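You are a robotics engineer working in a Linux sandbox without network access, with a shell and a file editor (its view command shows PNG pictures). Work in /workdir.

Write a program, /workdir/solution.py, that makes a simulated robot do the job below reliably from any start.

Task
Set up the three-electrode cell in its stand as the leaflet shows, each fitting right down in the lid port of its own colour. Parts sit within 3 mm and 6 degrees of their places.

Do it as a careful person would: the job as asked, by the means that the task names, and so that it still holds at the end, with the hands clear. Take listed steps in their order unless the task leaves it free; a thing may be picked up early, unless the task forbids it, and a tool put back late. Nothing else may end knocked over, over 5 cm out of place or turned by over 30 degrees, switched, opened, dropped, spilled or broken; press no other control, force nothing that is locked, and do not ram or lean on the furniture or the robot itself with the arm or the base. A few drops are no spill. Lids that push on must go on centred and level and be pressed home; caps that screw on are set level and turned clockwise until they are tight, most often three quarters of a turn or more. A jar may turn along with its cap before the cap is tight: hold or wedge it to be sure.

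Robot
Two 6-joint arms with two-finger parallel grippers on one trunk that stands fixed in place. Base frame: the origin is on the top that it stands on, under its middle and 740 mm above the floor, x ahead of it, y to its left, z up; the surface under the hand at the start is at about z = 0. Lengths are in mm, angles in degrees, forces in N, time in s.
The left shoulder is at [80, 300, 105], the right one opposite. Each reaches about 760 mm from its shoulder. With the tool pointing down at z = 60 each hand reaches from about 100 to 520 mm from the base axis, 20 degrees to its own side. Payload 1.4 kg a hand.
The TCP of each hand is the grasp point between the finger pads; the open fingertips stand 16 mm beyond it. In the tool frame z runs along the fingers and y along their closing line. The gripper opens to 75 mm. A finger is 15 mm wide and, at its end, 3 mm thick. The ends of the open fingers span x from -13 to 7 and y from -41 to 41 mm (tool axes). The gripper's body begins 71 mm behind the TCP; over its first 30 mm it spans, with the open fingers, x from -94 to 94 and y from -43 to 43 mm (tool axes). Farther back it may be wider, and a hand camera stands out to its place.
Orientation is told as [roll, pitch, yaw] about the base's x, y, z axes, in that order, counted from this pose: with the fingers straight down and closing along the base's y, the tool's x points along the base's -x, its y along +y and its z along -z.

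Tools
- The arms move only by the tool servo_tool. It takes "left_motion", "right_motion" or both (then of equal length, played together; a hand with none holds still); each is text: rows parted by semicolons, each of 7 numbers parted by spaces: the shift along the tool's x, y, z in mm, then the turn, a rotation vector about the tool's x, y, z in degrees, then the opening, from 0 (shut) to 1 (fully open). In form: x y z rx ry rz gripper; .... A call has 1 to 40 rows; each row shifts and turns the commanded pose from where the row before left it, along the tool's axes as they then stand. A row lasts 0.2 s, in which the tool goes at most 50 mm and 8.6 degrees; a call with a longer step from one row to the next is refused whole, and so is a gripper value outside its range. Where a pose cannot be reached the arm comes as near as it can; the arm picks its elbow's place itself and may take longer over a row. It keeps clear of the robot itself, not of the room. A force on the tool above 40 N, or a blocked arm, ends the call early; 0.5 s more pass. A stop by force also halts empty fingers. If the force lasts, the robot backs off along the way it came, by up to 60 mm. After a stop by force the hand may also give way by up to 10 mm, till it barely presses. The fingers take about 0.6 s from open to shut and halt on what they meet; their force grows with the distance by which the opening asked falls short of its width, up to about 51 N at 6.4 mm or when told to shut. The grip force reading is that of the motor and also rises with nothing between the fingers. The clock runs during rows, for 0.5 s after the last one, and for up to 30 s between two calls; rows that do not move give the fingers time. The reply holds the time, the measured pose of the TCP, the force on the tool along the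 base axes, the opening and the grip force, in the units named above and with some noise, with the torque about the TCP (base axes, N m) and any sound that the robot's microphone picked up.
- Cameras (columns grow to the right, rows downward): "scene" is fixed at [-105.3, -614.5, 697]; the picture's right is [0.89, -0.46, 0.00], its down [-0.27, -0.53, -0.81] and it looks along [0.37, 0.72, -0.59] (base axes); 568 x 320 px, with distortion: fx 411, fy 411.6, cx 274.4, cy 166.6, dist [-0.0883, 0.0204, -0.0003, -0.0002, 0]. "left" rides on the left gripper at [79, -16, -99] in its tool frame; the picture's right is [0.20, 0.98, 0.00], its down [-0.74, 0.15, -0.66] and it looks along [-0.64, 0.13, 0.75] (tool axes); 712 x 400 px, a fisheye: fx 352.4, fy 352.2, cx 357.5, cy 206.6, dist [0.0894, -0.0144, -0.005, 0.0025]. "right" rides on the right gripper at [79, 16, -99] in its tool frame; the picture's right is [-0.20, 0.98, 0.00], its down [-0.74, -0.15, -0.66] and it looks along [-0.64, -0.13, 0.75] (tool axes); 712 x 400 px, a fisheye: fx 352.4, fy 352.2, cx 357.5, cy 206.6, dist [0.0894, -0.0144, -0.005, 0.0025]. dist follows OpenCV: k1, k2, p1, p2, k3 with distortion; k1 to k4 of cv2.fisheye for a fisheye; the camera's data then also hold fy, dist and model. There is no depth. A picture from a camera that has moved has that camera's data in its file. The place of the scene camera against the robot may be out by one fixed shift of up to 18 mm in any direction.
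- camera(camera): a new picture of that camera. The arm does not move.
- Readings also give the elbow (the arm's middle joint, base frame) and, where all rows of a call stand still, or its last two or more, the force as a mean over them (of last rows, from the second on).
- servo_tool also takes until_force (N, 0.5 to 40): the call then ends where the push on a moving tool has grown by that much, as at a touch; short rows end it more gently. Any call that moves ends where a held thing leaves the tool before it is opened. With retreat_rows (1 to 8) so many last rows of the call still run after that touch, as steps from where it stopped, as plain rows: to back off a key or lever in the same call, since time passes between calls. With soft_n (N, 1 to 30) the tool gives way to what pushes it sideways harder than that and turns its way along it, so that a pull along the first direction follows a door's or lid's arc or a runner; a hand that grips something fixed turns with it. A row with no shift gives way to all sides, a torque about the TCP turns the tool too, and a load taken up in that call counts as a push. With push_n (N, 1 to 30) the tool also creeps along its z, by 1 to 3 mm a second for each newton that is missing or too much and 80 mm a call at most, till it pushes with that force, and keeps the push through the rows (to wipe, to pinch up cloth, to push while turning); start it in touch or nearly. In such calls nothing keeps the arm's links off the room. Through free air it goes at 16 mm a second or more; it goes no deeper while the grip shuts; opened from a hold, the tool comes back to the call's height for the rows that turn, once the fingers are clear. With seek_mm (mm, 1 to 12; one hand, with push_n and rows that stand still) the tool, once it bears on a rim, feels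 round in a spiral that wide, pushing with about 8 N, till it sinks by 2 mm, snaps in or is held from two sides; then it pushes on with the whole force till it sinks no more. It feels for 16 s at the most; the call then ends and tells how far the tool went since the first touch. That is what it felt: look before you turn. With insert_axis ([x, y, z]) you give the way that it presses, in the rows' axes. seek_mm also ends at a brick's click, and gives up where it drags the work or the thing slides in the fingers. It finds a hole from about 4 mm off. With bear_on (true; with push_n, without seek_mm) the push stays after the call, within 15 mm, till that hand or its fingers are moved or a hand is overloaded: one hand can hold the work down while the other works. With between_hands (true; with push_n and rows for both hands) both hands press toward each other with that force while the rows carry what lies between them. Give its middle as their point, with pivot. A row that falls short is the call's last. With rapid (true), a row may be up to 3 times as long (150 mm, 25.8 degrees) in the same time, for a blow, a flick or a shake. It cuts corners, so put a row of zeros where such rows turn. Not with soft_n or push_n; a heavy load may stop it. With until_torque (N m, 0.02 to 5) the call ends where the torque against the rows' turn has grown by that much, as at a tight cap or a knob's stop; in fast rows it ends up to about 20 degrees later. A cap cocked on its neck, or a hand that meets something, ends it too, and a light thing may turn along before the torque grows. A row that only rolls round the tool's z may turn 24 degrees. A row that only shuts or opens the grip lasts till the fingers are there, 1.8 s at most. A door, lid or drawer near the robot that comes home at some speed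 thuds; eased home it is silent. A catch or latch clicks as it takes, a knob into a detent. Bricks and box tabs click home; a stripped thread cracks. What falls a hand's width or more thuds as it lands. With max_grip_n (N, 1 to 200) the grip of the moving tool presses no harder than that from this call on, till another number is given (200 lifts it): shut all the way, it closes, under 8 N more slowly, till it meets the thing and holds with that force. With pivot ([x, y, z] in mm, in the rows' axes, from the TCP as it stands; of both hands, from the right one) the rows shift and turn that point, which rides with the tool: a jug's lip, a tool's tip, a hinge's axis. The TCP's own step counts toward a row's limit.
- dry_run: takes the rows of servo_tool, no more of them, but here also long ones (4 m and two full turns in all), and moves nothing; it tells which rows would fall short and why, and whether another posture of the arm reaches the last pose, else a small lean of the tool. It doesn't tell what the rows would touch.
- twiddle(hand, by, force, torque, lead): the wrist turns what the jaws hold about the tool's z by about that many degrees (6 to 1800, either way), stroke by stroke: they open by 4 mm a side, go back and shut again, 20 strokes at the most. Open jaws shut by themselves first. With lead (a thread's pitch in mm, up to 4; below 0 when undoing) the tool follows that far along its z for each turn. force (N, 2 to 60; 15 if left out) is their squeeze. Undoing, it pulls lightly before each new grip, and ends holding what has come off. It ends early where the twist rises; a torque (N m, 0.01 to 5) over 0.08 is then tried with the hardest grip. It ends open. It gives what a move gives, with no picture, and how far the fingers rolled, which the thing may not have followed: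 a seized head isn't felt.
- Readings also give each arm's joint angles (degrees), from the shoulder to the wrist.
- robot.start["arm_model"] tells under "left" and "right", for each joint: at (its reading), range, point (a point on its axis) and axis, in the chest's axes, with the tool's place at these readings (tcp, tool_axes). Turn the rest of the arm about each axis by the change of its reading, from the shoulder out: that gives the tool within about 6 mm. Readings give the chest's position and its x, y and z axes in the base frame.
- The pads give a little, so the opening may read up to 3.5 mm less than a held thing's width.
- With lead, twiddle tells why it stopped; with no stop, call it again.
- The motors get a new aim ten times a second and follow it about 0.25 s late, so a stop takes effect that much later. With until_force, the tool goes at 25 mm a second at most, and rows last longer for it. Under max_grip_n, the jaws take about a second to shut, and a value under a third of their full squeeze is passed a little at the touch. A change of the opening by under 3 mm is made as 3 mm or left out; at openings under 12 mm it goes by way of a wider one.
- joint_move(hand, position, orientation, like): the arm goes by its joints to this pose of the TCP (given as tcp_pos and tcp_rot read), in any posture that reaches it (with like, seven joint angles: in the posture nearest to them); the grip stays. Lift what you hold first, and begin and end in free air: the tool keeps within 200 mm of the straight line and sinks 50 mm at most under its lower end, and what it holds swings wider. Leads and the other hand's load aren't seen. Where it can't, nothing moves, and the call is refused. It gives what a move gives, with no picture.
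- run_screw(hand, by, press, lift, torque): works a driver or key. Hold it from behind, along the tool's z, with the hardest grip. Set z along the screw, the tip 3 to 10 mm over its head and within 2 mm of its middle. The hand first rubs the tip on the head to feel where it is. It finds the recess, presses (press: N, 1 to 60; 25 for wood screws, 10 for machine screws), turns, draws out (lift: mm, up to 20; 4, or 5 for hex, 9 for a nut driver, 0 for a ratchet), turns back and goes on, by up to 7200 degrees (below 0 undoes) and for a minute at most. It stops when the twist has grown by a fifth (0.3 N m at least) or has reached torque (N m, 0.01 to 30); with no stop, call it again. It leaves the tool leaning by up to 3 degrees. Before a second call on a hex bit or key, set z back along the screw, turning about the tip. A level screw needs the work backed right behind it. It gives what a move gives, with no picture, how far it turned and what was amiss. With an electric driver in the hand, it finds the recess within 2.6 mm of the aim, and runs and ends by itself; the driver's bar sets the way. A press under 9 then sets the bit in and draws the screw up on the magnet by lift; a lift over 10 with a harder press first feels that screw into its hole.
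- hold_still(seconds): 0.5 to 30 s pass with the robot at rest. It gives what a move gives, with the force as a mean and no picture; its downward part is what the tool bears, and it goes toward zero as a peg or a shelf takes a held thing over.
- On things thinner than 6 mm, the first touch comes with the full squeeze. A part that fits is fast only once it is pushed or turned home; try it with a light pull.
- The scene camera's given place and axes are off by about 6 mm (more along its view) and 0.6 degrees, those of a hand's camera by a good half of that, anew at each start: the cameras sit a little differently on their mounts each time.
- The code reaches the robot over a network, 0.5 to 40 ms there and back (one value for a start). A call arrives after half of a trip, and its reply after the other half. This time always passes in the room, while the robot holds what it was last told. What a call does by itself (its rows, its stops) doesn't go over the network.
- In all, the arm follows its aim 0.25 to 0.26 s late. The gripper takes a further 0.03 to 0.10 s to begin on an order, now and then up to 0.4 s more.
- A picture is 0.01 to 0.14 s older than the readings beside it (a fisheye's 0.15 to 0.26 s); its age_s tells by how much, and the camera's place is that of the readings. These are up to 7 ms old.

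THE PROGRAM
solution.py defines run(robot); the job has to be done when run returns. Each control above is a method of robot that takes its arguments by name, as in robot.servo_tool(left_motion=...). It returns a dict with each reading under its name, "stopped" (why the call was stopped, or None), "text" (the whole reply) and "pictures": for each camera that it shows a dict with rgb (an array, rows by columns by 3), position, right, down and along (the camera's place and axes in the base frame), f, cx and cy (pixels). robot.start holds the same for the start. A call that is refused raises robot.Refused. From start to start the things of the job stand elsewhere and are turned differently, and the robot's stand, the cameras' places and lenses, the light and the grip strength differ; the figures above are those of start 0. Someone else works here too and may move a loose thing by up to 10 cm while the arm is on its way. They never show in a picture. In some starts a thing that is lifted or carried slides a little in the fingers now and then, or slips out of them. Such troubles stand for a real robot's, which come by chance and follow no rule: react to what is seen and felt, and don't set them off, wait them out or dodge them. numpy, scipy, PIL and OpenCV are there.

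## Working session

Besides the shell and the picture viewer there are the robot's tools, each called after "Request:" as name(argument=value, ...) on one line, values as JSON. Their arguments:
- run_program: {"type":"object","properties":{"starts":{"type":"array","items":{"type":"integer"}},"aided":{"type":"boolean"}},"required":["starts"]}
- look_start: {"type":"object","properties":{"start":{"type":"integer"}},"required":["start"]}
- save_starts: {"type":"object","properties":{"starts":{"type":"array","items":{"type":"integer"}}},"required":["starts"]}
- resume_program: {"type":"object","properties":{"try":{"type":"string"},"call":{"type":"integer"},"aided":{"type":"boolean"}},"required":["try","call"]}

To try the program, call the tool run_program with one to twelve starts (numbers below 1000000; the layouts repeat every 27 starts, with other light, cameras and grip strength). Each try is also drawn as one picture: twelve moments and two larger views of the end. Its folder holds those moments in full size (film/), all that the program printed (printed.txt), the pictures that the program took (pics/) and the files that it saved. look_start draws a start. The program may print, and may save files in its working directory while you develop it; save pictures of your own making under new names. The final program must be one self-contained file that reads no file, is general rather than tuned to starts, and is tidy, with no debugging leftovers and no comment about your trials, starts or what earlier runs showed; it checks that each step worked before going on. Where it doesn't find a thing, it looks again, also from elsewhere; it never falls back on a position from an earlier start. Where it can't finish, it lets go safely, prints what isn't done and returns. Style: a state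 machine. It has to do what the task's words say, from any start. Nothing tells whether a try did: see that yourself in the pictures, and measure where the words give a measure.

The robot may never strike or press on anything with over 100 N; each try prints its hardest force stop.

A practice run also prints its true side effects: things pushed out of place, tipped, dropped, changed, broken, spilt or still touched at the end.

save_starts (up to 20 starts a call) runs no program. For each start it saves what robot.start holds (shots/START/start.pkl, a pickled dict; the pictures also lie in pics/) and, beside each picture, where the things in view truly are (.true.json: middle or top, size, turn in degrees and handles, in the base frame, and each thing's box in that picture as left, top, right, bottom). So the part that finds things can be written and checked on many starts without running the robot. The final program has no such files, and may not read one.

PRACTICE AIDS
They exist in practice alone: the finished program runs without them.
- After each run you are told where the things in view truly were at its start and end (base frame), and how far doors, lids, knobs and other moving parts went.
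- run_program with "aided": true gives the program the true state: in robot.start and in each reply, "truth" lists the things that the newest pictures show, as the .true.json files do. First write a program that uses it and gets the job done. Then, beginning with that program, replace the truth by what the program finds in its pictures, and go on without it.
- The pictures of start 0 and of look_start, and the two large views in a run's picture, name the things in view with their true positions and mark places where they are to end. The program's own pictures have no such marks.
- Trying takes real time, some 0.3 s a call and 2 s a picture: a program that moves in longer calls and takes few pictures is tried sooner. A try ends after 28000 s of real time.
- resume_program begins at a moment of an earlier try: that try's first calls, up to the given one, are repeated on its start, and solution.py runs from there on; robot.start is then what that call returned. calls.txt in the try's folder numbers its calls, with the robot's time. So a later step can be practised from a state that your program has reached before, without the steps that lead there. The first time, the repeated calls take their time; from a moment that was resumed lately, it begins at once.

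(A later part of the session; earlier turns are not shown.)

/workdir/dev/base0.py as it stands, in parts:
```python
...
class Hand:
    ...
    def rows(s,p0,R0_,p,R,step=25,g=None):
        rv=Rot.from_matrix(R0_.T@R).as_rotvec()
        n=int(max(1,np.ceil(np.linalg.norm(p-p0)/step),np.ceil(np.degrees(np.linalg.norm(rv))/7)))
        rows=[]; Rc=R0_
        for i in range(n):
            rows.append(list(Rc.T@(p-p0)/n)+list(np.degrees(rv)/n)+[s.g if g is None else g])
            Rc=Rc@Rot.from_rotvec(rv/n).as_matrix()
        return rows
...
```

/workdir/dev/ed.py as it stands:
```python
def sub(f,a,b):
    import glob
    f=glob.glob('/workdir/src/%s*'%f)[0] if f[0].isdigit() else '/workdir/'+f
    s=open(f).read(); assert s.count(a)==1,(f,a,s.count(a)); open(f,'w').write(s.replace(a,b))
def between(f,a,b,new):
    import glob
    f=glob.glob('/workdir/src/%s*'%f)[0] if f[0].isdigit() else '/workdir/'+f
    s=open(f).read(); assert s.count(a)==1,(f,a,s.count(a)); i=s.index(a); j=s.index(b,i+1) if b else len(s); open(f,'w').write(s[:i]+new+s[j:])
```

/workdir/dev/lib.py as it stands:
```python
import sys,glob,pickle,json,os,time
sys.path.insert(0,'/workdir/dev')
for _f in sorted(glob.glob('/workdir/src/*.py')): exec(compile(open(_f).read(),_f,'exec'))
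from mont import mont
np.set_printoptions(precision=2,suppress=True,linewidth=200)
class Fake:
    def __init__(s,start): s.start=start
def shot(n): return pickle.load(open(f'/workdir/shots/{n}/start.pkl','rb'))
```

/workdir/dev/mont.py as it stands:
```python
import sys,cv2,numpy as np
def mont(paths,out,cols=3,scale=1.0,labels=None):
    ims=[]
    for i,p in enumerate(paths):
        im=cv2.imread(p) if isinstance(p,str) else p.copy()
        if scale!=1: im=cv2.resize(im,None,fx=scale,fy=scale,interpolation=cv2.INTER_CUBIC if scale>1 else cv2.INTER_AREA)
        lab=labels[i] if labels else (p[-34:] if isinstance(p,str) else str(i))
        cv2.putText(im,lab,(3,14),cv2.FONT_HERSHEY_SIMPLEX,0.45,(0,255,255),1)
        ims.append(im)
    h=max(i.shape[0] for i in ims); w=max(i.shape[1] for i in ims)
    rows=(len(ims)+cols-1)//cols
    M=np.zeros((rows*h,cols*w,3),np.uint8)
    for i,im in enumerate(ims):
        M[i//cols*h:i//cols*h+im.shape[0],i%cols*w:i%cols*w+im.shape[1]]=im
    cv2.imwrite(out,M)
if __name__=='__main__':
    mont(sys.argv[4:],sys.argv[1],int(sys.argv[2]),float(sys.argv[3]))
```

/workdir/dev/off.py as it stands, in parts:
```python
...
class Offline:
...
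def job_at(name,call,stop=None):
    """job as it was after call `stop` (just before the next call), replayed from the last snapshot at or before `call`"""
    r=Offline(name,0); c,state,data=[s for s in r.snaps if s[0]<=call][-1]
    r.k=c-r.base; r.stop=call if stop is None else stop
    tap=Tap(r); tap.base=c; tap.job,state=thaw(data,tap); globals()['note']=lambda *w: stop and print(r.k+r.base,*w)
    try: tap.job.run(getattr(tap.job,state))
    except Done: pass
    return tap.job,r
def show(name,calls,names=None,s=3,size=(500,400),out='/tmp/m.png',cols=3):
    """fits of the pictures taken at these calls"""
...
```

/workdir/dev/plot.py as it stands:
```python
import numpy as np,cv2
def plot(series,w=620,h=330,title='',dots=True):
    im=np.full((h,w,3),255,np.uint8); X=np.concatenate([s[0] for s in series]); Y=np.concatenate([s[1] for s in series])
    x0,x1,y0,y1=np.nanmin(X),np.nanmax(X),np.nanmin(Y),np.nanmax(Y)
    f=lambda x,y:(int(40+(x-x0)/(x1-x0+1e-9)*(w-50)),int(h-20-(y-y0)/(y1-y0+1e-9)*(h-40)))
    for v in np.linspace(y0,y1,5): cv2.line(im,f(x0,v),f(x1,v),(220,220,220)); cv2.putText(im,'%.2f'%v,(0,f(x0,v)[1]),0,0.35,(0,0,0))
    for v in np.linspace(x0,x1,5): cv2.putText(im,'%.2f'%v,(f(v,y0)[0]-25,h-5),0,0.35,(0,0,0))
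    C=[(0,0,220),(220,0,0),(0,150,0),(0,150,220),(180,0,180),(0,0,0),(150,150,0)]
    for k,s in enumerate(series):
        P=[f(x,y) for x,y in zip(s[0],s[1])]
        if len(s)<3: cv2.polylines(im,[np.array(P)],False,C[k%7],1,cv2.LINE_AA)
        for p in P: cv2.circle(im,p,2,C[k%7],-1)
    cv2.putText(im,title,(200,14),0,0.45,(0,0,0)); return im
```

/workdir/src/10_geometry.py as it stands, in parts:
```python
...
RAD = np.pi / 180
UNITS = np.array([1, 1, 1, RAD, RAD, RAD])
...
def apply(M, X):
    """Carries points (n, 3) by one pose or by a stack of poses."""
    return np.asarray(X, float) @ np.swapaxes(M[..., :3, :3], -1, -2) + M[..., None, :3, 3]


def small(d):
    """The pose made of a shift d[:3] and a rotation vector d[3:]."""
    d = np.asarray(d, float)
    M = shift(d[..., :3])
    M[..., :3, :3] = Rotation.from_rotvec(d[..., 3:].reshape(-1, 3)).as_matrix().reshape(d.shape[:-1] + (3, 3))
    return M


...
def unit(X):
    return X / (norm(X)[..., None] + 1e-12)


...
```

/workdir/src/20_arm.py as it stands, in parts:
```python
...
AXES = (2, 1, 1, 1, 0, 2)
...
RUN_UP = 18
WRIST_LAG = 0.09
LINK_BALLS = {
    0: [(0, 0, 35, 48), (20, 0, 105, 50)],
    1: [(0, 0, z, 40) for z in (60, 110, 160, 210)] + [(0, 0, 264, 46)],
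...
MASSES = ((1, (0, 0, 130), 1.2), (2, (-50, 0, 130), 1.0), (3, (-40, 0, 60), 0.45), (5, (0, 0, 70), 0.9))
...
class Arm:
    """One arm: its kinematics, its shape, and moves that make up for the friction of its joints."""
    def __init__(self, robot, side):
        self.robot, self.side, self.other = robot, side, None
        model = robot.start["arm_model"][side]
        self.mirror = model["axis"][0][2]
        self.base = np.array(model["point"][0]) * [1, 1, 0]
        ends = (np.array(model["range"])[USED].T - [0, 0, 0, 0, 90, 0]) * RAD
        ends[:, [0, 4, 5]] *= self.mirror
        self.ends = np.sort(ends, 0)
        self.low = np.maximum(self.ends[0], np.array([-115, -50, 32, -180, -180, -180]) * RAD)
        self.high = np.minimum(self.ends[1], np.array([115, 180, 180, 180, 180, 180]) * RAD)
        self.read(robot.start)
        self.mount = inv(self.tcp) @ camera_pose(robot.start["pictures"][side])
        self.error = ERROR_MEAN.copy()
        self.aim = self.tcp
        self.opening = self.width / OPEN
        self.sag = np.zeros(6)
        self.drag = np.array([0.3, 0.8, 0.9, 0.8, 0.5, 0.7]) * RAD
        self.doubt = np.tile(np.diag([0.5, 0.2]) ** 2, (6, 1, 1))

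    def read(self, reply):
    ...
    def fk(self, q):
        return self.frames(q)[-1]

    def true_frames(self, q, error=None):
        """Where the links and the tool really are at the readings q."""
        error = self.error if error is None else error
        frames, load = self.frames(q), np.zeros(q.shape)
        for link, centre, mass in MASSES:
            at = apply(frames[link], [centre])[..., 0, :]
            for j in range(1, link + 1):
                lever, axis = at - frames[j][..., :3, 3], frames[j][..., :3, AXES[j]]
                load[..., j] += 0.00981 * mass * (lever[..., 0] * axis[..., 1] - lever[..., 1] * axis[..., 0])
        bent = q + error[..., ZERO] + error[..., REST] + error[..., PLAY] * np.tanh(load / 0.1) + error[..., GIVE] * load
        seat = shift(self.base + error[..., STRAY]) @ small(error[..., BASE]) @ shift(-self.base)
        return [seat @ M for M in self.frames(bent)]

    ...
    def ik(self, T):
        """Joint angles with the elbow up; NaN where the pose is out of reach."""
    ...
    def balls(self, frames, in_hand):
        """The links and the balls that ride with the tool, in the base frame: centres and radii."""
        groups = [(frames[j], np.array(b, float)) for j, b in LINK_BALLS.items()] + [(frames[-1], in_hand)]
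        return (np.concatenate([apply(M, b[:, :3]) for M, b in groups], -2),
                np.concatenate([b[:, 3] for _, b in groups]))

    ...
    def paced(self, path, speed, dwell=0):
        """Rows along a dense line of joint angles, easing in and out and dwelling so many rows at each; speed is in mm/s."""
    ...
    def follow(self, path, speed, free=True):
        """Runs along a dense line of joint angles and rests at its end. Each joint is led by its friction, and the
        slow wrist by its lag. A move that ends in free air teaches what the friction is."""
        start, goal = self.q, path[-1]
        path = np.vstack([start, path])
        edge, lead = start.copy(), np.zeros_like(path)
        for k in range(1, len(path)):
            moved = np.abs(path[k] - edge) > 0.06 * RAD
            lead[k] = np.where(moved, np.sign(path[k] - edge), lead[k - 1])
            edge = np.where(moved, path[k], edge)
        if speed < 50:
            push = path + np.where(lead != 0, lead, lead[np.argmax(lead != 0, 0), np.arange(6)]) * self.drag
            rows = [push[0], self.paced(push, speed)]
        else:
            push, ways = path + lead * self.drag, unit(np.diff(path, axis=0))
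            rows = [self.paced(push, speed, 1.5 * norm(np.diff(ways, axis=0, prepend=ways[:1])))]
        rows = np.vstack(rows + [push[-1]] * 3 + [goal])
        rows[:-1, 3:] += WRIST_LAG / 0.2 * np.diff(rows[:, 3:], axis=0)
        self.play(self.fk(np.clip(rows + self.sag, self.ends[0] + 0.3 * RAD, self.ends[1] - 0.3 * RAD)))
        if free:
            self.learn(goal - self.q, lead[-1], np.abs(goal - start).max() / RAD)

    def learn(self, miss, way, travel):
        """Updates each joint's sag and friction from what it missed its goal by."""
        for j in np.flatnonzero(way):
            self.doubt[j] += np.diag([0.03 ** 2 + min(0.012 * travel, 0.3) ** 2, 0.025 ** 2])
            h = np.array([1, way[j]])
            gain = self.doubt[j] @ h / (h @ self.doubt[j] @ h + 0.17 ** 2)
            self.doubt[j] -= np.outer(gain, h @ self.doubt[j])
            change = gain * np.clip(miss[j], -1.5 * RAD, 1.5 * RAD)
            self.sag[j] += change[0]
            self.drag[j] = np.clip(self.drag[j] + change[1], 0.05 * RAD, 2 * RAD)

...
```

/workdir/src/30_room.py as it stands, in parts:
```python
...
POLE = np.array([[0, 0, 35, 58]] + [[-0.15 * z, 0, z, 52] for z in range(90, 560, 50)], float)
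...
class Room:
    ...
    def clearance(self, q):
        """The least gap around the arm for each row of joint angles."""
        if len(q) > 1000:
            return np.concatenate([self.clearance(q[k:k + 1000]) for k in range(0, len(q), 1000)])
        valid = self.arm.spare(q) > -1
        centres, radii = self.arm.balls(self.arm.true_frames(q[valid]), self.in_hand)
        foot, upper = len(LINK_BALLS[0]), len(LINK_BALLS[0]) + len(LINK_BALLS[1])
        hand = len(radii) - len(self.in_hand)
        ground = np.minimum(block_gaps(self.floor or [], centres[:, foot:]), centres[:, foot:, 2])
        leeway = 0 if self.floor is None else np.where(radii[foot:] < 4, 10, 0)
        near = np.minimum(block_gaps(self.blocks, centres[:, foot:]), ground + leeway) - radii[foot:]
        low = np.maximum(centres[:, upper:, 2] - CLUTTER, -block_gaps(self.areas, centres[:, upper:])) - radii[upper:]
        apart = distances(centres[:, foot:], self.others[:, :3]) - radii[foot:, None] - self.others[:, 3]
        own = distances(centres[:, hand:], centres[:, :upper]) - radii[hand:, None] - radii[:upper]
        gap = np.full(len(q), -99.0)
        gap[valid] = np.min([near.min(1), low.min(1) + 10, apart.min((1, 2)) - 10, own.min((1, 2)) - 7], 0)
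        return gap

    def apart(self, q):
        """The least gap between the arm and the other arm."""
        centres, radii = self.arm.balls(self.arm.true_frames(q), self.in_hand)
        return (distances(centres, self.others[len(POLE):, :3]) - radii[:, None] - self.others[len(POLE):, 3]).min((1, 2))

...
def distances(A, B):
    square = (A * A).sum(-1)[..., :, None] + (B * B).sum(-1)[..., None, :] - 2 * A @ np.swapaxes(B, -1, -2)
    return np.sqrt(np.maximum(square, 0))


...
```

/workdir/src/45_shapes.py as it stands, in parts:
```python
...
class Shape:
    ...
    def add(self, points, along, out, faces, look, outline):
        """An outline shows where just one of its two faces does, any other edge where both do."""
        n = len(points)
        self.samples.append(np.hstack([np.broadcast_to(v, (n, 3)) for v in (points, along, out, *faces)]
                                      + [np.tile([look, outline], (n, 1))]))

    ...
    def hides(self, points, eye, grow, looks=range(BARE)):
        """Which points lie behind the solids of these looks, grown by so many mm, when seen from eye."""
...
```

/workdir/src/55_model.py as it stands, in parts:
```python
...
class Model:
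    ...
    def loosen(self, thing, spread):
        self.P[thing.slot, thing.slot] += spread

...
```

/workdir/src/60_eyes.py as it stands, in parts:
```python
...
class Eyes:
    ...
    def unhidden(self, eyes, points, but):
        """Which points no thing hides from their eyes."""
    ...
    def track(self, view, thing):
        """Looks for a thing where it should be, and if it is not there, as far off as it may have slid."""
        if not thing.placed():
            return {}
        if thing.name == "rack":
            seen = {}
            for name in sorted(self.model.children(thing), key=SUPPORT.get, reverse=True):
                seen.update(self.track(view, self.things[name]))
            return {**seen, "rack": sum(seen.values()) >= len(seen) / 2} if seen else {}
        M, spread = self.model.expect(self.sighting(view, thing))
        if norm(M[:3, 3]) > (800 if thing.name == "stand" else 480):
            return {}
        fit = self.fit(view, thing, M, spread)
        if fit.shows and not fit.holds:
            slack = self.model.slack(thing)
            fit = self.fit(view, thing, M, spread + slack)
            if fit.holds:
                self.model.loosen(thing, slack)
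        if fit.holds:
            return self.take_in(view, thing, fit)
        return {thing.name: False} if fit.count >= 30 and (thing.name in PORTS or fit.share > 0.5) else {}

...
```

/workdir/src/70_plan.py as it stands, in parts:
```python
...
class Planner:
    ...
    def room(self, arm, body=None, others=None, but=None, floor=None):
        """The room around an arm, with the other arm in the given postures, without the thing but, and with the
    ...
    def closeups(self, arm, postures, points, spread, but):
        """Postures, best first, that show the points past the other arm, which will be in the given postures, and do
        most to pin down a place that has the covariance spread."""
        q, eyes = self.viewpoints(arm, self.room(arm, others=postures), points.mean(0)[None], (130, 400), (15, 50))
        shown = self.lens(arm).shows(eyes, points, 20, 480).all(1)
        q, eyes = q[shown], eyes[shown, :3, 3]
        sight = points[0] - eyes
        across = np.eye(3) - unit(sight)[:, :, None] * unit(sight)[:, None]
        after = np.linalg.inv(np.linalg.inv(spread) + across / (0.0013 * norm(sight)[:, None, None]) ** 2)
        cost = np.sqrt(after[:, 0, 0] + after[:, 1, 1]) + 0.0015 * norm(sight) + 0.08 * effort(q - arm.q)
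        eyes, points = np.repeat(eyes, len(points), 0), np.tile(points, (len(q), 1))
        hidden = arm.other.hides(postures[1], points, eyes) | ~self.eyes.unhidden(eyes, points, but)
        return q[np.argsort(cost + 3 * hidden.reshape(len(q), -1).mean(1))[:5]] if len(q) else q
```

```bash
cd /workdir/dev && python3 - <<'E' 2>&1 | tail -20 | cut -c1-250
from off import *
show('021_start2004',[121,127,130,133,146,149],s=4,size=(500,500))
E
```

```text
   stroke [-0.13  0.68 66.49] lean 0.2
127 l sta 0.97 n29 sh0.13 su2 | lid 0.94 n165 sh0.74 su1 | gre 0.94 n151 sh0.80 su3 | red 1.00 n79 sh0.74 su1 | cel 0.61 n20 sh0.12 su1 | bla 0.91 n32 sh0.46 su1 | yel 0.51 n35 sh0.71 su0 | yel 0.67 n35 sh0.68 su0
-- align yellow
offset [-0.18 -0.27 69.73] [0.17 0.12 0.14] lean 0.3
   stroke [-1.25  0.23 67.65] lean 0.5
   stroke [-0.13  0.68 66.49] lean 0.2
offset [-3.71  0.44 67.2 ] [0.21 0.82 0.21] lean 2.7
   stroke [-0.08  0.67 66.94] lean 0.3
130 l sta 1.00 n29 sh0.13 su1 | lid 0.94 n165 sh0.74 su2 | gre 0.94 n151 sh0.80 su2 | red 1.00 n79 sh0.74 su1 | cel 0.51 n20 sh0.12 su1 | bla 0.91 n32 sh0.46 su1 | yel 0.68 n34 sh0.69 su1
-- enter yellow
entered [-1.44  0.88 62.  ] [-2.5  0.9  2.8]
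133 l sta 1.00 n29 sh0.13 su1 | lid 0.96 n166 sh0.73 su1 | gre 0.98 n151 sh0.80 su3 | red 1.00 n79 sh0.74 su2 | cel 0.56 n20 sh0.13 su0 | bla 0.94 n32 sh0.46 su0 | yel 0.76 n32 sh0.69 su0
-- align yellow
offset [ 0.8  -0.15 68.92] [0.2  0.12 0.13] lean 0.3
   stroke [ 0.18 -1.1  67.18] lean 0.2
   stroke [-0.43 -0.51 66.37] lean 0.2
146 l sta 0.93 n56 sh0.25 su1 | lid 0.95 n170 sh0.76 su3 | gre 0.95 n132 sh0.76 su1 | red 1.00 n79 sh0.74 su3 | cel 0.57 n42 sh0.30 su1 | bla 0.88 n33 sh0.46 su1 | yel 0.70 n30 sh0.65 su1
-- enter yellow
entered [-1.17  0.54 62.01] [-0.4  0.9  3.3]
149 l sta 0.95 n56 sh0.26 su2 | lid 0.97 n169 sh0.77 su1 | gre 0.95 n132 sh0.76 su1 | red 1.00 n79 sh0.74 su3 | cel 0.57 n43 sh0.30 su2 | bla 0.94 n33 sh0.46 su0 | yel 0.66 n33 sh0.67 su0
```

View /tmp/m.png

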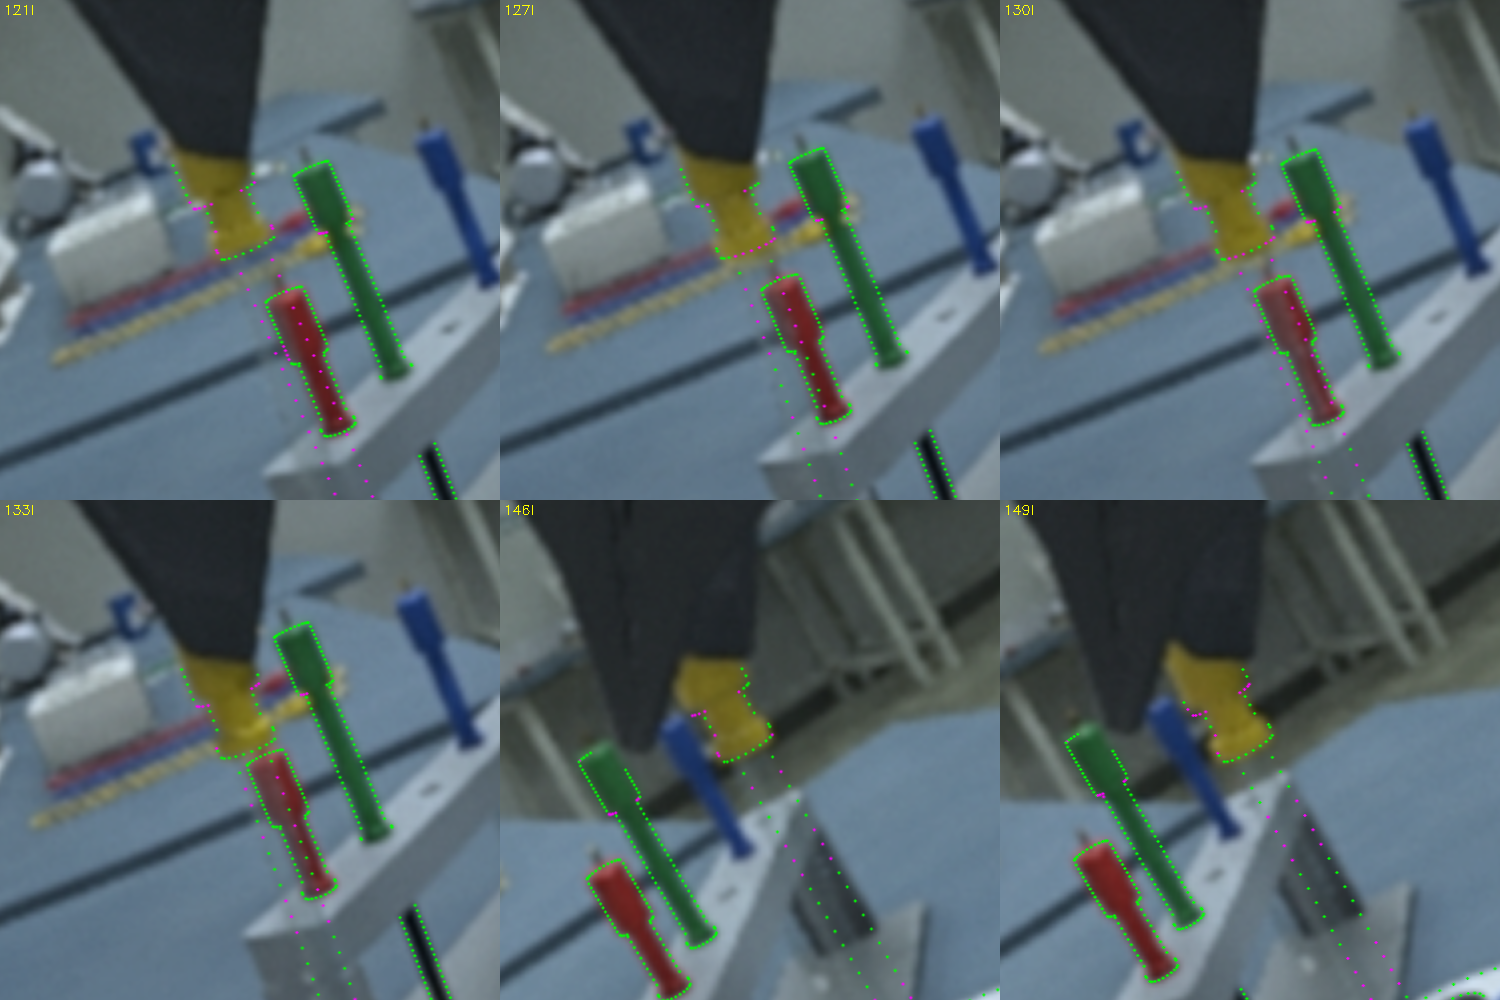

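```bash
cd /workdir/dev && cat > tr3.py <<'E'
# friction data straight from the logs
from off import *
import sys
def loads(arm,q):
    frames, load = arm.frames(q), np.zeros(q.shape)
    for link, centre, mass in MASSES:
        at = apply(frames[link], [centre])[..., 0, :]
        for j in range(1, link + 1):
            lever, axis = at - frames[j][..., :3, 3], frames[j][..., :3, AXES[j]]
            load[..., j] += 0.00981 * mass * (lever[..., 0] * axis[..., 1] - lever[..., 1] * axis[..., 0])
    return load
def collect(pre):
  D=[]
  for f in sorted(sum([glob.glob('/workdir/runs/%s*'%a) for a in pre],[])):
    RUN=os.path.basename(f); r=Offline(RUN,0); A={s:Arm(r,s) for s in ('left','right')}
    states=[(c,s) for c,s,_ in r.snaps]; bad=set()
    for k,(n,kw,rep) in enumerate(r.log):
        if n!='servo_tool': continue
        s='left' if 'left_motion' in kw else 'right'; a=A[s]; rows=np.array([x.split() for x in kw[s+'_motion'].split(';')],float)
        P=[a.aim]
        for row in rows: P.append(P[-1]@small(row[:6]*UNITS))
        q0=a.q.copy(); a.read(rep); a.aim=P[-1]; Q=a.ik(np.array(P))
        if rep['stopped'] or 'out of reach' in rep['text']: bad.add(s)
        if s in bad or len(rows)<5 or len(rows)==40 or np.abs(rows[:,:6]).max()<1e-3: continue
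        D.append(dict(run=RUN,k=k+1,side=s,q0=q0,q=a.q.copy(),push=Q[-3],rest=Q[-1],way=np.sign(np.round((Q[-3]-Q[-1])/RAD,1)),load=loads(a,a.q),state=[x for c,x in states if c<k+1][-1],n=len(rows),Q=Q,F=a.force))
  return D
if __name__=='__main__':
  D=collect(sys.argv[1:]); pickle.dump(D,open('/tmp/fr.pkl','wb')); print(len(D))
E
python3 tr3.py 021 && cat > tr4.py <<'E'
from lib import *
from plot import plot
D=[d for d in pickle.load(open('/tmp/fr.pkl','rb')) if d['state'] in ('survey','choose','approach','carry','align','grasp','lift','check','inspect')]
ims=[]
for j in range(6):
    S=[]
    for run in sorted({d['run'] for d in D}):
        E=[d for d in D if d['run']==run and d['side']==('right' if run[-4:] in ('1006','2002','2003','2004') else 'left') and abs(d['q']-d['q0'])[j]>1.5*RAD and d['way'][j]]
        S.append((np.array([d['load'][j] if j in (1,2,3,4) else d['k'] for d in E]),np.array([(d['push']-d['q'])[j]/RAD for d in E]).clip(-3,3),1))
    ims.append(plot(S,w=740,h=420,title='joint %d'%j))
mont(ims,'/tmp/m.png',2,1,['']*6)
E
python3 tr4.py
```

```text
848
```

View /tmp/m.png

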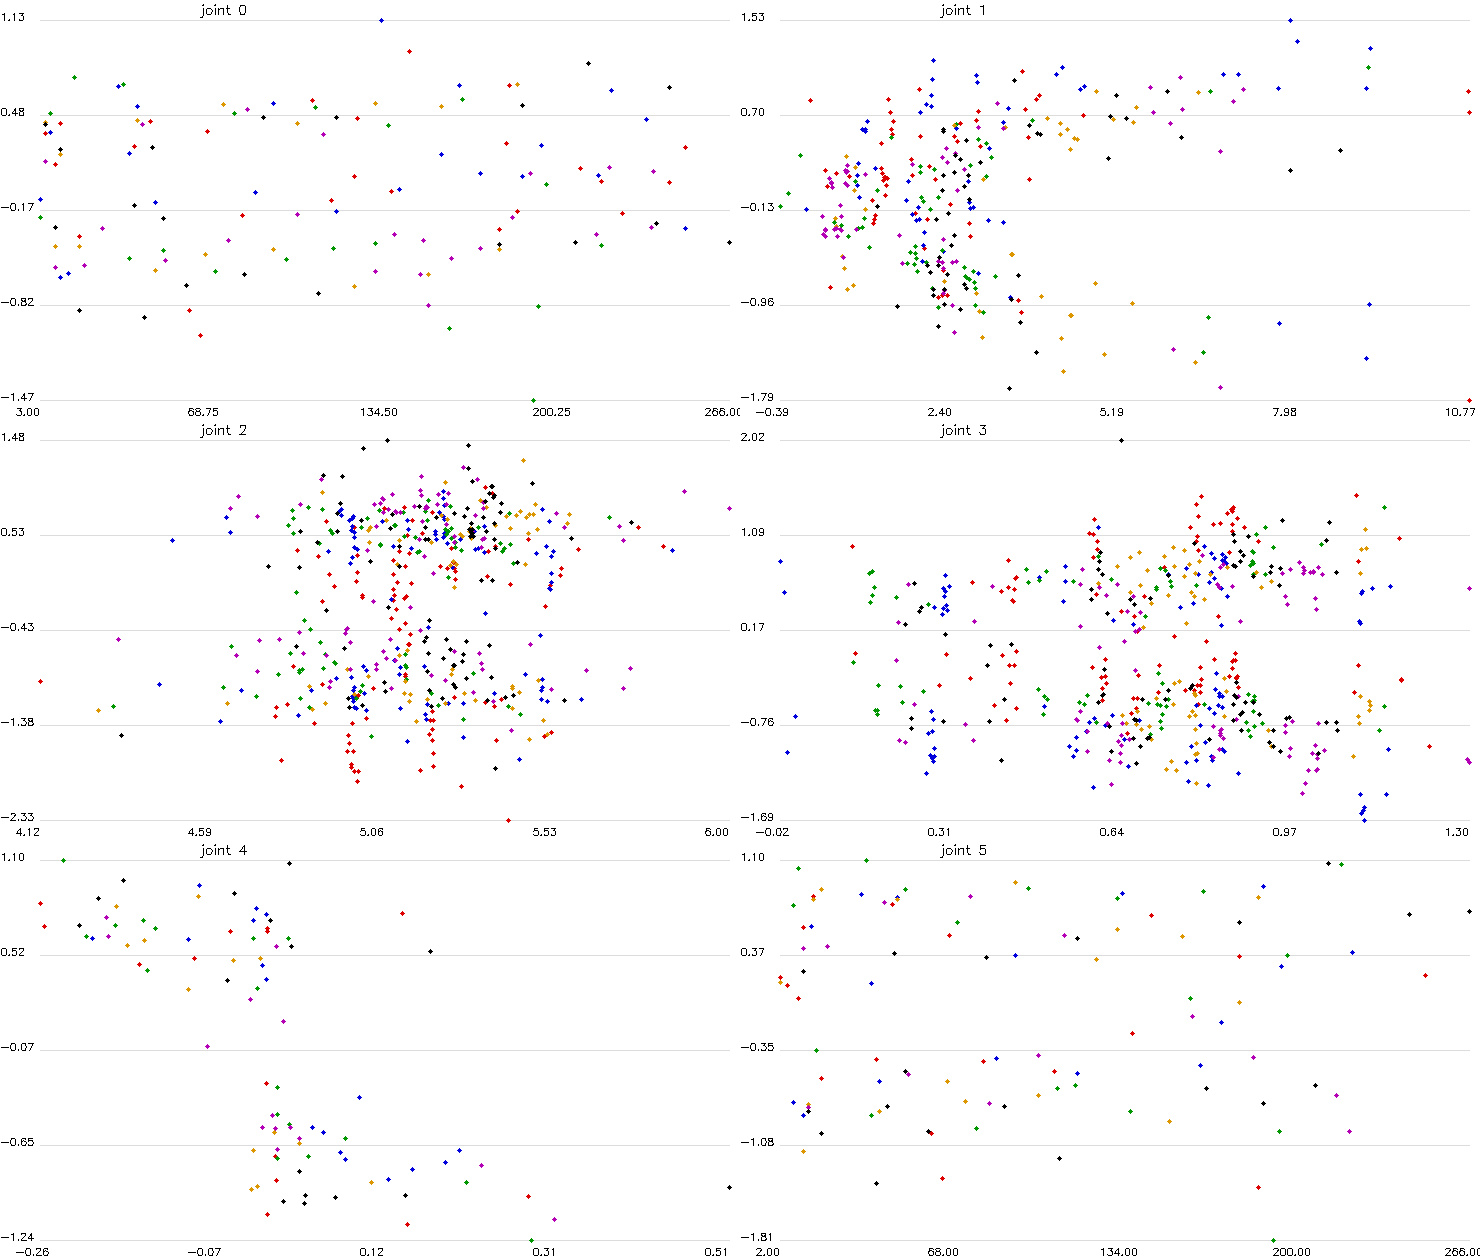

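```bash
cd /workdir/dev && python3 tr3.py 021 018 017 && cat > tr5.py <<'E'
from lib import *
from scipy.optimize import minimize
D=pickle.load(open('/tmp/fr.pkl','rb'))
G={}
for d in D: G.setdefault((d['run'],d['side']),[]).append(d)
FREE=('survey','choose','approach','carry','align','grasp','lift','check','inspect','release')
def sim(j,p,ret=False):
    d0,beta,s0,s1,dq,dq1,r,cap,forget=p; E=[]
    for key,L in G.items():
        x=np.array([0,d0]); P=np.diag([0.5,0.2])**2
        for d in L:
            w=d['way'][j]
            if not w or d['state'] not in FREE: continue
            travel=np.abs(d['q']-d['q0']).max()/RAD; y=(d['push']-d['q'])[j]/RAD; mv=abs(d['q']-d['q0'])[j]/RAD
            k=np.exp(-abs(forget)*travel/100); x[0]*=k
            P=P+np.diag([s0**2+min(abs(s1)*travel,abs(cap))**2,dq**2+min(abs(dq1)*travel,0.2)**2]); h=np.array([1,w*(1+beta*abs(d['load'][j]))])
            e=y-h@x
            if d['state'] in ('align','grasp') and mv>0.5: E.append(e)
            g=P@h/(h@P@h+r**2); P=P-np.outer(g,h@P); x=x+g*np.clip(e,-1.5,1.5)
    E=np.array(E)
    return (np.abs(E).mean(),E.std(),len(E)) if ret else np.sqrt(E**2+0.01).mean()
for j in range(6):
    p=[[0.3,0.8,0.9,0.8,0.5,0.7][j],0,0.03,0.012,0.025,0,0.17,0.3,0]
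    a=sim(j,p,True); p[5]=0.001; p[8]=0.1; p[1]=0.05
    r=minimize(lambda p:sim(j,p),p,method='Nelder-Mead',options=dict(maxfev=350,initial_simplex=np.vstack([p,p+np.diag([0.2,0.2,0.03,0.01,0.02,0.003,0.06,0.15,0.5])])))
    print(j,np.round(a,3),np.round(sim(j,r.x,True),3),np.round(r.x,3).tolist(),flush=True)
E
python3 tr5.py
```

```text
2694
0 [  0.14   0.19 761.  ] [  0.14   0.18 761.  ] [0.461, 0.805, 0.234, 0.022, -0.011, -0.001, 0.521, 0.34, 0.311]
1 [  0.24   0.33 995.  ] [  0.17   0.22 995.  ] [0.566, 0.411, 0.048, 0.004, 0.008, 0.0, 0.22, 0.12, 0.321]
2 [   0.24    0.33 1193.  ] [   0.21    0.29 1193.  ] [0.894, -0.008, 0.091, 0.006, -0.004, -0.0, 0.544, 0.207, 0.28]
3 [   0.19    0.25 1194.  ] [   0.17    0.22 1194.  ] [0.529, 0.681, 0.051, 0.009, -0.014, 0.0, 0.398, 0.164, 0.105]
4 [  0.22   0.27 160.  ] [  0.17   0.21 160.  ] [0.547, 1.538, 0.042, 0.05, -0.166, 0.001, 1.267, 1.992, 1.26]
5 [  0.23   0.3  171.  ] [  0.19   0.25 171.  ] [1.378, -0.101, 0.06, -0.002, 0.035, 0.0, 0.183, 0.005, 0.27]
```

```bash
cd /workdir/dev && cat > tr6.py <<'E'
from lib import *
D=pickle.load(open('/tmp/fr.pkl','rb'))
by={(d['run'],d['k']):d for d in D}
# run-ins: second of two consecutive servo calls in align/grasp, where the tool goes down ~18 mm
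a=Arm(Fake(shot(0)),'left'); R=[]
for d in D:
    dz=(a.fk(d['q'])-a.fk(d['q0']))[2,3]; d['dz']=dz
for d in D:
    p=by.get((d['run'],d['k']-1))
    if d['state'] in('align','grasp') and p and p['dz']>8 and d['dz']<-8 and p['side']==d['side']: R.append(d); d['back']=p
print(len(R))
for j in range(6):
    diffs=[];db=[];c=[]
    for u,v in zip(R,R[1:]):
        if u['run']==v['run'] and v['k']-u['k']<=3 and u['way'][j]==v['way'][j]!=0:
            y=lambda d:(d['push']-d['q'])[j]/RAD*d['way'][j]
            diffs.append(y(u)-y(v)); c.append([abs(u['q']-u['q0'])[j]/RAD-abs(v['q']-v['q0'])[j]/RAD,abs(u['push']-u['q0'])[j]/RAD-abs(v['push']-v['q0'])[j]/RAD])
    diffs=np.array(diffs); c=np.array(c)
    print(j,len(diffs),'repeat sd %.3f mad %.3f'%(diffs.std()/2**.5,np.median(np.abs(diffs))*1.48/2**.5), 'mean travel %.1f'%np.mean([abs(d['q']-d['q0'])[j]/RAD for d in R]))
for d in [d for d in R if d['run']=='021_start2000'][:24]:
    print(d['k'],d['n'],((d['q']-d['q0'])/RAD).round(1),((d['push']-d['q'])/RAD).round(2),(d['q']/RAD).round(0)[1:4])
E
python3 tr6.py
```

```text
444
0 186 repeat sd 0.141 mad 0.126 mean travel 0.8
1 229 repeat sd 0.157 mad 0.130 mean travel 1.3
2 231 repeat sd 0.196 mad 0.192 mean travel 5.0
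3 231 repeat sd 0.155 mad 0.146 mean travel 4.1
4 45 repeat sd 0.080 mad 0.086 mean travel 0.1
5 42 repeat sd 0.146 mad 0.107 mean travel 0.1
22 12 [-0.3  1.3  4.2 -4.8 -0.1 -0.2] [ 0.01  0.49  0.39 -0.91  0.04  0.12] [-19. 131.  50.]
55 12 [ 1.   1.1  4.1 -4.1 -0.  -0.2] [ 0.76  0.82  0.58 -1.06  0.08 -0.26] [-12. 118.  71.]
57 12 [ 1.2  1.2  4.1 -4.  -0.2 -0.1] [ 0.44  0.61  0.68 -1.24 -0.38 -0.29] [-12. 118.  71.]
59 12 [ 0.7  1.1  4.3 -4.5 -0.  -0. ] [ 0.84  0.78  0.4  -0.71  0.16  0.31] [-12. 118.  71.]
62 13 [ 0.9  0.5  4.4 -4.2 -0.  -0.4] [ 0.92  0.88  0.55 -0.99  0.12  0.03] [-13. 118.  71.]
64 12 [ 0.8  1.3  3.8 -3.8 -0.  -0.3] [ 0.98  0.65  0.7  -1.09  0.16 -0.01] [-12. 117.  71.]
66 12 [ 0.7  0.8  4.3 -4.2 -0.1 -0.4] [ 1.18  0.86  0.51 -1.07  0.2   0.13] [-13. 118.  71.]
69 12 [ 1.2  0.9  4.4 -4.1  1.   0.9] [ 0.78  0.76  0.24 -0.85  0.61  0.83] [-12. 118.  71.]
71 12 [ 0.9  1.   4.1 -4.2 -0.3 -0.3] [ 0.91  0.62  0.61 -0.83 -0.26  0.1 ] [-12. 117.  71.]
73 12 [ 1.   1.   4.2 -4.2 -0.3 -0.3] [ 0.82  0.71  0.31 -0.63 -0.21  0.08] [-12. 118.  71.]
100 11 [ 0.8 -1.5  4.4 -3.8  0.1 -0. ] [ 0.69 -0.24  0.55 -1.02 -0.13  0.1 ] [-15. 115.  66.]
102 11 [ 1.4 -1.2  4.  -3.4  0.1 -0. ] [ 0.62 -0.32  0.51 -1.07  0.43 -0.01] [-15. 115.  66.]
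104 11 [ 0.2 -0.9  4.  -3.9  0.1  0. ] [ 0.57 -0.38  0.54 -0.89  0.45  0.05] [-15. 115.  66.]
122 15 [ 0.9  0.1  4.2 -4.1 -0.1 -0. ] [ 0.72  0.66  0.14 -0.46 -0.38  0.06] [27. 76. 52.]
124 15 [ 0.8  0.   4.2 -4.1 -0.1 -0.1] [ 0.91  1.11  0.37 -0.59  0.18  0.08] [27. 75. 52.]
126 14 [ 0.7  0.1  4.8 -4.2 -0.3 -0.1] [ 0.85  1.48 -0.02 -0.57 -0.24 -0.45] [27. 76. 52.]
128 13 [ 1.   0.2  5.1 -4.6 -0.1 -0.1] [ 0.81  1.64  0.06 -0.49 -0.38  0.11] [27. 76. 52.]
130 13 [ 0.9  0.6  4.4 -4.1 -0.2 -0.2] [ 0.9   1.51 -0.01 -0.42 -0.22 -0.34] [27. 76. 52.]
141 13 [ 1.1 -2.7  3.8 -2.9  0.5  0. ] [ 0.84 -0.1   0.54 -1.02  0.4   0.24] [-26. 110.  70.]
143 11 [ 1.3 -2.4  4.8 -3.3  0.1  0.1] [ 0.8  -0.21  0.48 -1.    0.51  0.12] [-26. 110.  70.]
160 11 [-0.   0.   4.  -3.8 -0.1 -0. ] [ 0.57  0.25  0.66 -1.11 -0.27 -0.19] [ -8. 114.  49.]
172 11 [ 1.1 -2.1  5.5 -4.2  0.7  1.3] [ 0.84  0.12  0.39 -0.97  0.59  0.7 ] [-19. 103.  72.]
174 11 [ 0.9 -1.6  5.1 -3.5 -0.1 -0.2] [ 0.96 -0.12  0.59 -1.13  0.67  0.4 ] [-19. 103.  73.]
191 12 [ 0.8 -0.7  4.7 -4.2 -0.3 -0. ] [ 0.77 -1.23  0.79 -1.07 -0.28 -0.32] [19. 82. 54.]
```

```bash
cd /workdir/dev && sed -i 's/^for j in range(6):/for j in range(6*(__name__=="__main__")):/' tr5.py && cat > tr7.py <<'E'
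from tr5 import *
for s0,s1,dq,r,cap,fg in [(0.05,0.006,0.01,0.3,0.2,0),(0.05,0.006,0.01,0.3,0.2,0.3),(0.07,0.008,0.01,0.3,0.25,0.3),(0.05,0.008,0.015,0.22,0.25,0.3)]:
    print([ '%.3f'%sim(j,[[0.45,0.32,0.85,0.52,0.55,0.65][j],[0,0.4,0,0.7,1.5,0][j],s0,s1,dq,0,r,cap,fg],True)[1] for j in range(6)])
E
python3 tr7.py
cat > t19.py <<'E'
from off import *
r=Offline('021_start1006',0); j,_=job_at('021_start1006',55)
for c in (55,56,57):
    for a in j.arms: a.read(r.log[c-1][2])
    a=j.arms[0]; room=j.plan.room(a); print(c,(a.q/RAD).round(),(a.other.q/RAD).round(),room.apart(a.q[None]),room.clearance(a.q[None]),a.tcp[:3,3],a.other.tcp[:3,3])
    fr=a.true_frames(a.q); C,R=a.balls(fr,room.in_hand); O=room.others[len(POLE):]; d=distances(C,O[:,:3])-R[:,None]-O[:,3]; i,k=np.unravel_index(d.argmin(),d.shape); print(i,k,C[i],R[i],O[k])
E
python3 t19.py; grep -h "TEXT" /workdir/runs/01[5-8]*/notes.txt | cut -c1-220 | head
```

```text
['0.187', '0.219', '0.301', '0.226', '0.227', '0.273']
['0.187', '0.218', '0.295', '0.225', '0.221', '0.270']
['0.185', '0.219', '0.300', '0.227', '0.220', '0.275']
['0.185', '0.224', '0.307', '0.231', '0.221', '0.283']
-- choose lid
55 [ -0. -20. 100.  80.  -0.  -0.] [33. 47. 53. 70. 25. 68.] [291.87] [63.89] [263.5 299.5 215. ] [488.3 -57.7  59.7]
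17 11 [302.74 280.49 322.82] 21.0 [442.95 -40.36 300.23  38.  ]
56 [-66.   4.  96.  48.  -7.  63.] [34. 47. 54. 70. 25. 68.] [48.49] [38.49] [278.5 -37.9 179.5] [488.2 -57.6  59.9]
19 6 [226.12 -65.17 274.01] 21.0 [ 232.51 -179.65  287.86   46.  ]
57 [-65.   4.  95.  48.  -5.  60.] [34. 47. 53. 70. 25. 68.] [45.95] [35.95] [275.9 -42.2 180.7] [488.2 -57.6  60. ]
19 6 [229.24 -67.12 278.75] 21.0 [ 232.52 -179.65  287.86   46.  ]
23    TEXT 23 ["left hand out of reach, approached as far as the arm can: row 9 (row 9: the arm would meet the robot's body; short by 8.0 mm and 2.0 degrees)"]
25    TEXT 25 ["left hand out of reach, approached as far as the arm can: row 6 (row 6: the arm would meet the robot's body; short by 4.0 mm and 0.0 degrees)"]
26    TEXT 26 ["left hand out of reach, approached as far as the arm can: row 1 (row 1: the arm would meet the robot's body; short by 5.0 mm and 4.0 degrees)"]
27    TEXT 27 ["left hand out of reach, approached as far as the arm can: row 1 (row 1: the arm would meet the robot's body; short by 5.0 mm and 4.0 degrees)"]
28    TEXT 28 ["left hand out of reach, approached as far as the arm can: row 1 (row 1: the arm would meet the robot's body; short by 5.0 mm and 3.0 degrees)"]
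```

```bash
cd /workdir/dev && grep -A7 "enter cell" ../runs/021_start1006/notes.txt ../runs/021_start2004/notes.txt -h | cut -c1-120; grep -B6 "enter cell" ../runs/021_start1006/notes.txt ../runs/021_start2004/notes.txt -h | grep look
```

```text
27 -- enter cell
29 entered [-0.07  0.64 13.27] [-0.1  1.5  0.2]
30    look l sta+ gre+ rac+ cel+
30 seen [-0.42  0.32  7.56] lean 0.7
30 -- lower cell
31 down [-0.95 -0.58  0.55] [-1.4  0.9 -0.7]
32    look l sta+ gre+ rac+
32 seen [-0.96 -0.58  0.57] lean 0.2 lid -115.9 [-130.6 -272.9]
--
27 -- enter cell
29 entered [-0.46  0.15 12.71] [-0.4  0.4 -0.9]
30    look l sta+ cel+
30 seen [-0.33  0.54  8.12] lean 2.0
30 -- lower cell
31 down [-0.81 -0.38  0.71] [-1.8 -0.4 -1.4]
32    look l sta+ cel+
32 seen [-1.04 -0.21  0.69] lean 0.5 lid -28.4 [  19.8 -275.2]
23    look l sta+ gre+ rac+ cel+
24    look r sta+ gre+ red+ rac+ cel+
27    look l sta+ gre+ rac+ cel+
23    look l sta+ cel+
24    look r sta+ red+ rac+ cel+
27    look l sta+ cel+
```

```bash
cd /workdir/dev && python3 - <<'E' 2>&1 | grep "^[0-9]" | cut -c1-250
from off import *
show('021_start1006',[27,30,32],s=3,size=(500,450),out='/tmp/m1.png')
show('021_start2004',[27,30,32],s=3,size=(500,450),out='/tmp/m2.png')
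cv2.imwrite('/tmp/m.png',np.vstack([cv2.imread('/tmp/m1.png'),cv2.imread('/tmp/m2.png')]))
E
```

```text
27 l sta 0.84 n153 sh0.67 su1 | gre 1.00 n53 sh0.29 su0 | cel 0.73 n140 sh0.60 su1
30 l sta 0.77 n149 sh0.65 su1 | gre 1.00 n52 sh0.30 su1 | cel 0.64 n110 sh0.49 su10
32 l sta 0.79 n149 sh0.65 su1 | gre 1.00 n52 sh0.33 su1 | cel 0.45 n83 sh0.43 su5 | cel 0.29 n83 sh0.40 su8
27 l sta 0.77 n131 sh0.58 su10 | cel 0.57 n161 sh0.71 su2
30 l sta 0.75 n125 sh0.55 su1 | cel 0.63 n132 sh0.57 su11
32 l sta 0.75 n123 sh0.54 su0 | cel 0.69 n108 sh0.53 su1
```

View /tmp/m.png

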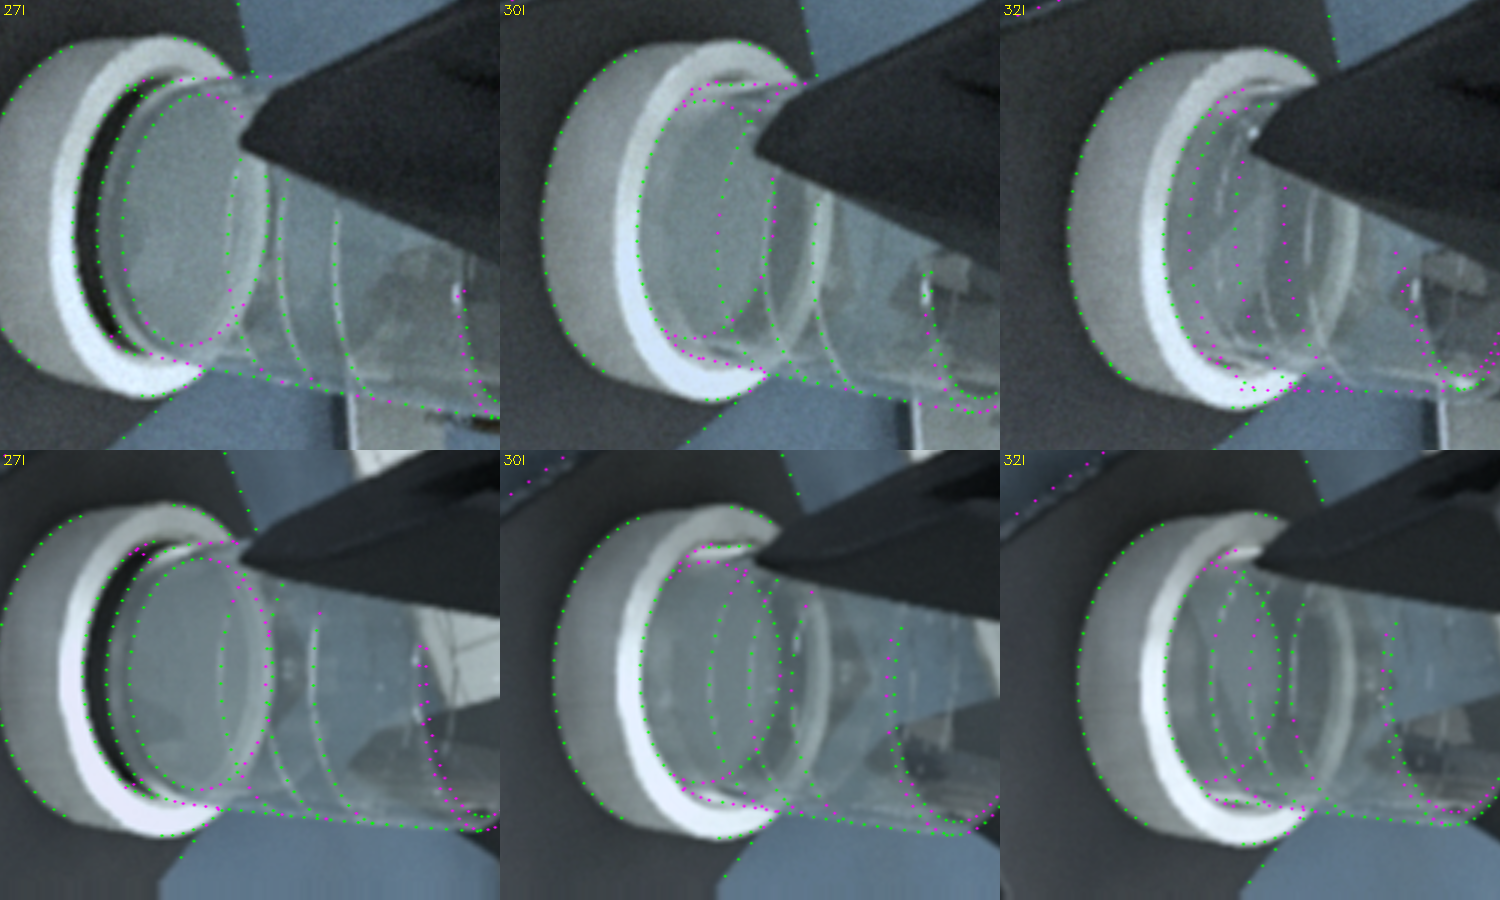

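```bash
cd /workdir/dev && python3 - <<'E'
from ed import *
sub('20','''        frames, load = self.frames(q), np.zeros(q.shape)
        for link, centre, mass in MASSES:
            at = apply(frames[link], [centre])[..., 0, :]
            for j in range(1, link + 1):
                lever, axis = at - frames[j][..., :3, 3], frames[j][..., :3, AXES[j]]
                load[..., j] += 0.00981 * mass * (lever[..., 0] * axis[..., 1] - lever[..., 1] * axis[..., 0])
        bent''','''        load = self.load(q)
        bent''')
sub('20','''    def true_frames(self, q''','''    def load(self, q):
        """The torque of the arm's weight on each joint, in N m."""
        frames, load = self.frames(q), np.zeros(q.shape)
        for link, centre, mass in MASSES:
            at = apply(frames[link], [centre])[..., 0, :]
            for j in range(1, link + 1):
                lever, axis = at - frames[j][..., :3, 3], frames[j][..., :3, AXES[j]]
                load[..., j] += 0.00981 * mass * (lever[..., 0] * axis[..., 1] - lever[..., 1] * axis[..., 0])
        return load

    def true_frames(self, q''')
sub('20','''        self.drag = np.array([0.3, 0.8, 0.9, 0.8, 0.5, 0.7]) * RAD
        self.doubt = np.tile(np.diag([0.5, 0.2]) ** 2, (6, 1, 1))''','''        self.drag = np.array([0.45, 0.32, 0.85, 0.52, 0.55, 0.65]) * RAD
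        self.doubt = np.tile(np.diag([0.5, 0.2]) ** 2, (6, 1, 1))''')
sub('20','''WRIST_LAG = 0.09
''','''WRIST_LAG = 0.09
DRAG_PER_LOAD = np.array([0, 0.4, 0, 0.7, 1.5, 0])
''')
sub('20','''        if speed < 50:
            push = path + np.where(lead != 0, lead, lead[np.argmax(lead != 0, 0), np.arange(6)]) * self.drag
            rows = [push[0], self.paced(push, speed)]
        else:
            push, ways = path + lead * self.drag, unit(np.diff(path, axis=0))
''','''        if speed < 50:
            lead = np.where(lead != 0, lead, lead[np.argmax(lead != 0, 0), np.arange(6)])
        lead *= 1 + DRAG_PER_LOAD * np.abs(self.load(path))
        push = path + lead * self.drag
        if speed < 50:
            rows = [push[0], self.paced(push, speed)]
        else:
            ways = unit(np.diff(path, axis=0))
''')
sub('20','''np.diag([0.03 ** 2 + min(0.012 * travel, 0.3) ** 2, 0.025 ** 2])''','''np.diag([0.055 ** 2 + min(0.007 * travel, 0.2) ** 2, 0.01 ** 2])''')
sub('20','''@ h + 0.17 ** 2)''','''@ h + 0.3 ** 2)''')
sub('30','apart.min((1, 2)) - 10','apart.min((1, 2)) - 18')
sub('60','''            fit = self.fit(view, thing, M, spread + slack)
            if fit.holds:
                self.model.loosen(thing, slack)
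''','''            loose = self.fit(view, thing, M, spread + slack)
            if loose.holds and (fit.surprise > 20 or loose.support > fit.support + 0.18):
                self.model.loosen(thing, slack)
                fit = loose
            fit.holds = loose.holds
''')
sub('70','''        hidden = arm.other.hides(postures[1], points, eyes) | ~self.eyes.unhidden(eyes, points, but)
        return q[np.argsort(cost + 3 * hidden.reshape(len(q), -1).mean(1))[:5]] if len(q) else q''','''        hidden = arm.other.hides(postures[1], points, eyes) | ~self.eyes.unhidden(eyes, points, but)
        behind = unit(points - eyes) * (points[:, 2:] > SHAFT_ABOVE)
        cluttered = ~self.eyes.unhidden(points + 500 * behind, points + 45 * behind, but) | (behind[:, 2] < 0) & (behind[:, 2] > -0.2)
        return q[np.argsort(cost + (3 * hidden + 2 * cluttered).reshape(len(q), -1).mean(1))[:5]] if len(q) else q''')
E
sed -n '/def watch/,/return self.eyes.look/p' ../src/80_job.py | head -3
```

```text
    def watch(self, postures, again=False):
        """Has the idle arm look at the part and its seat from where that tells most, keeping clear of the working
        arm in the postures. With again, it looks from where it is."""
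```

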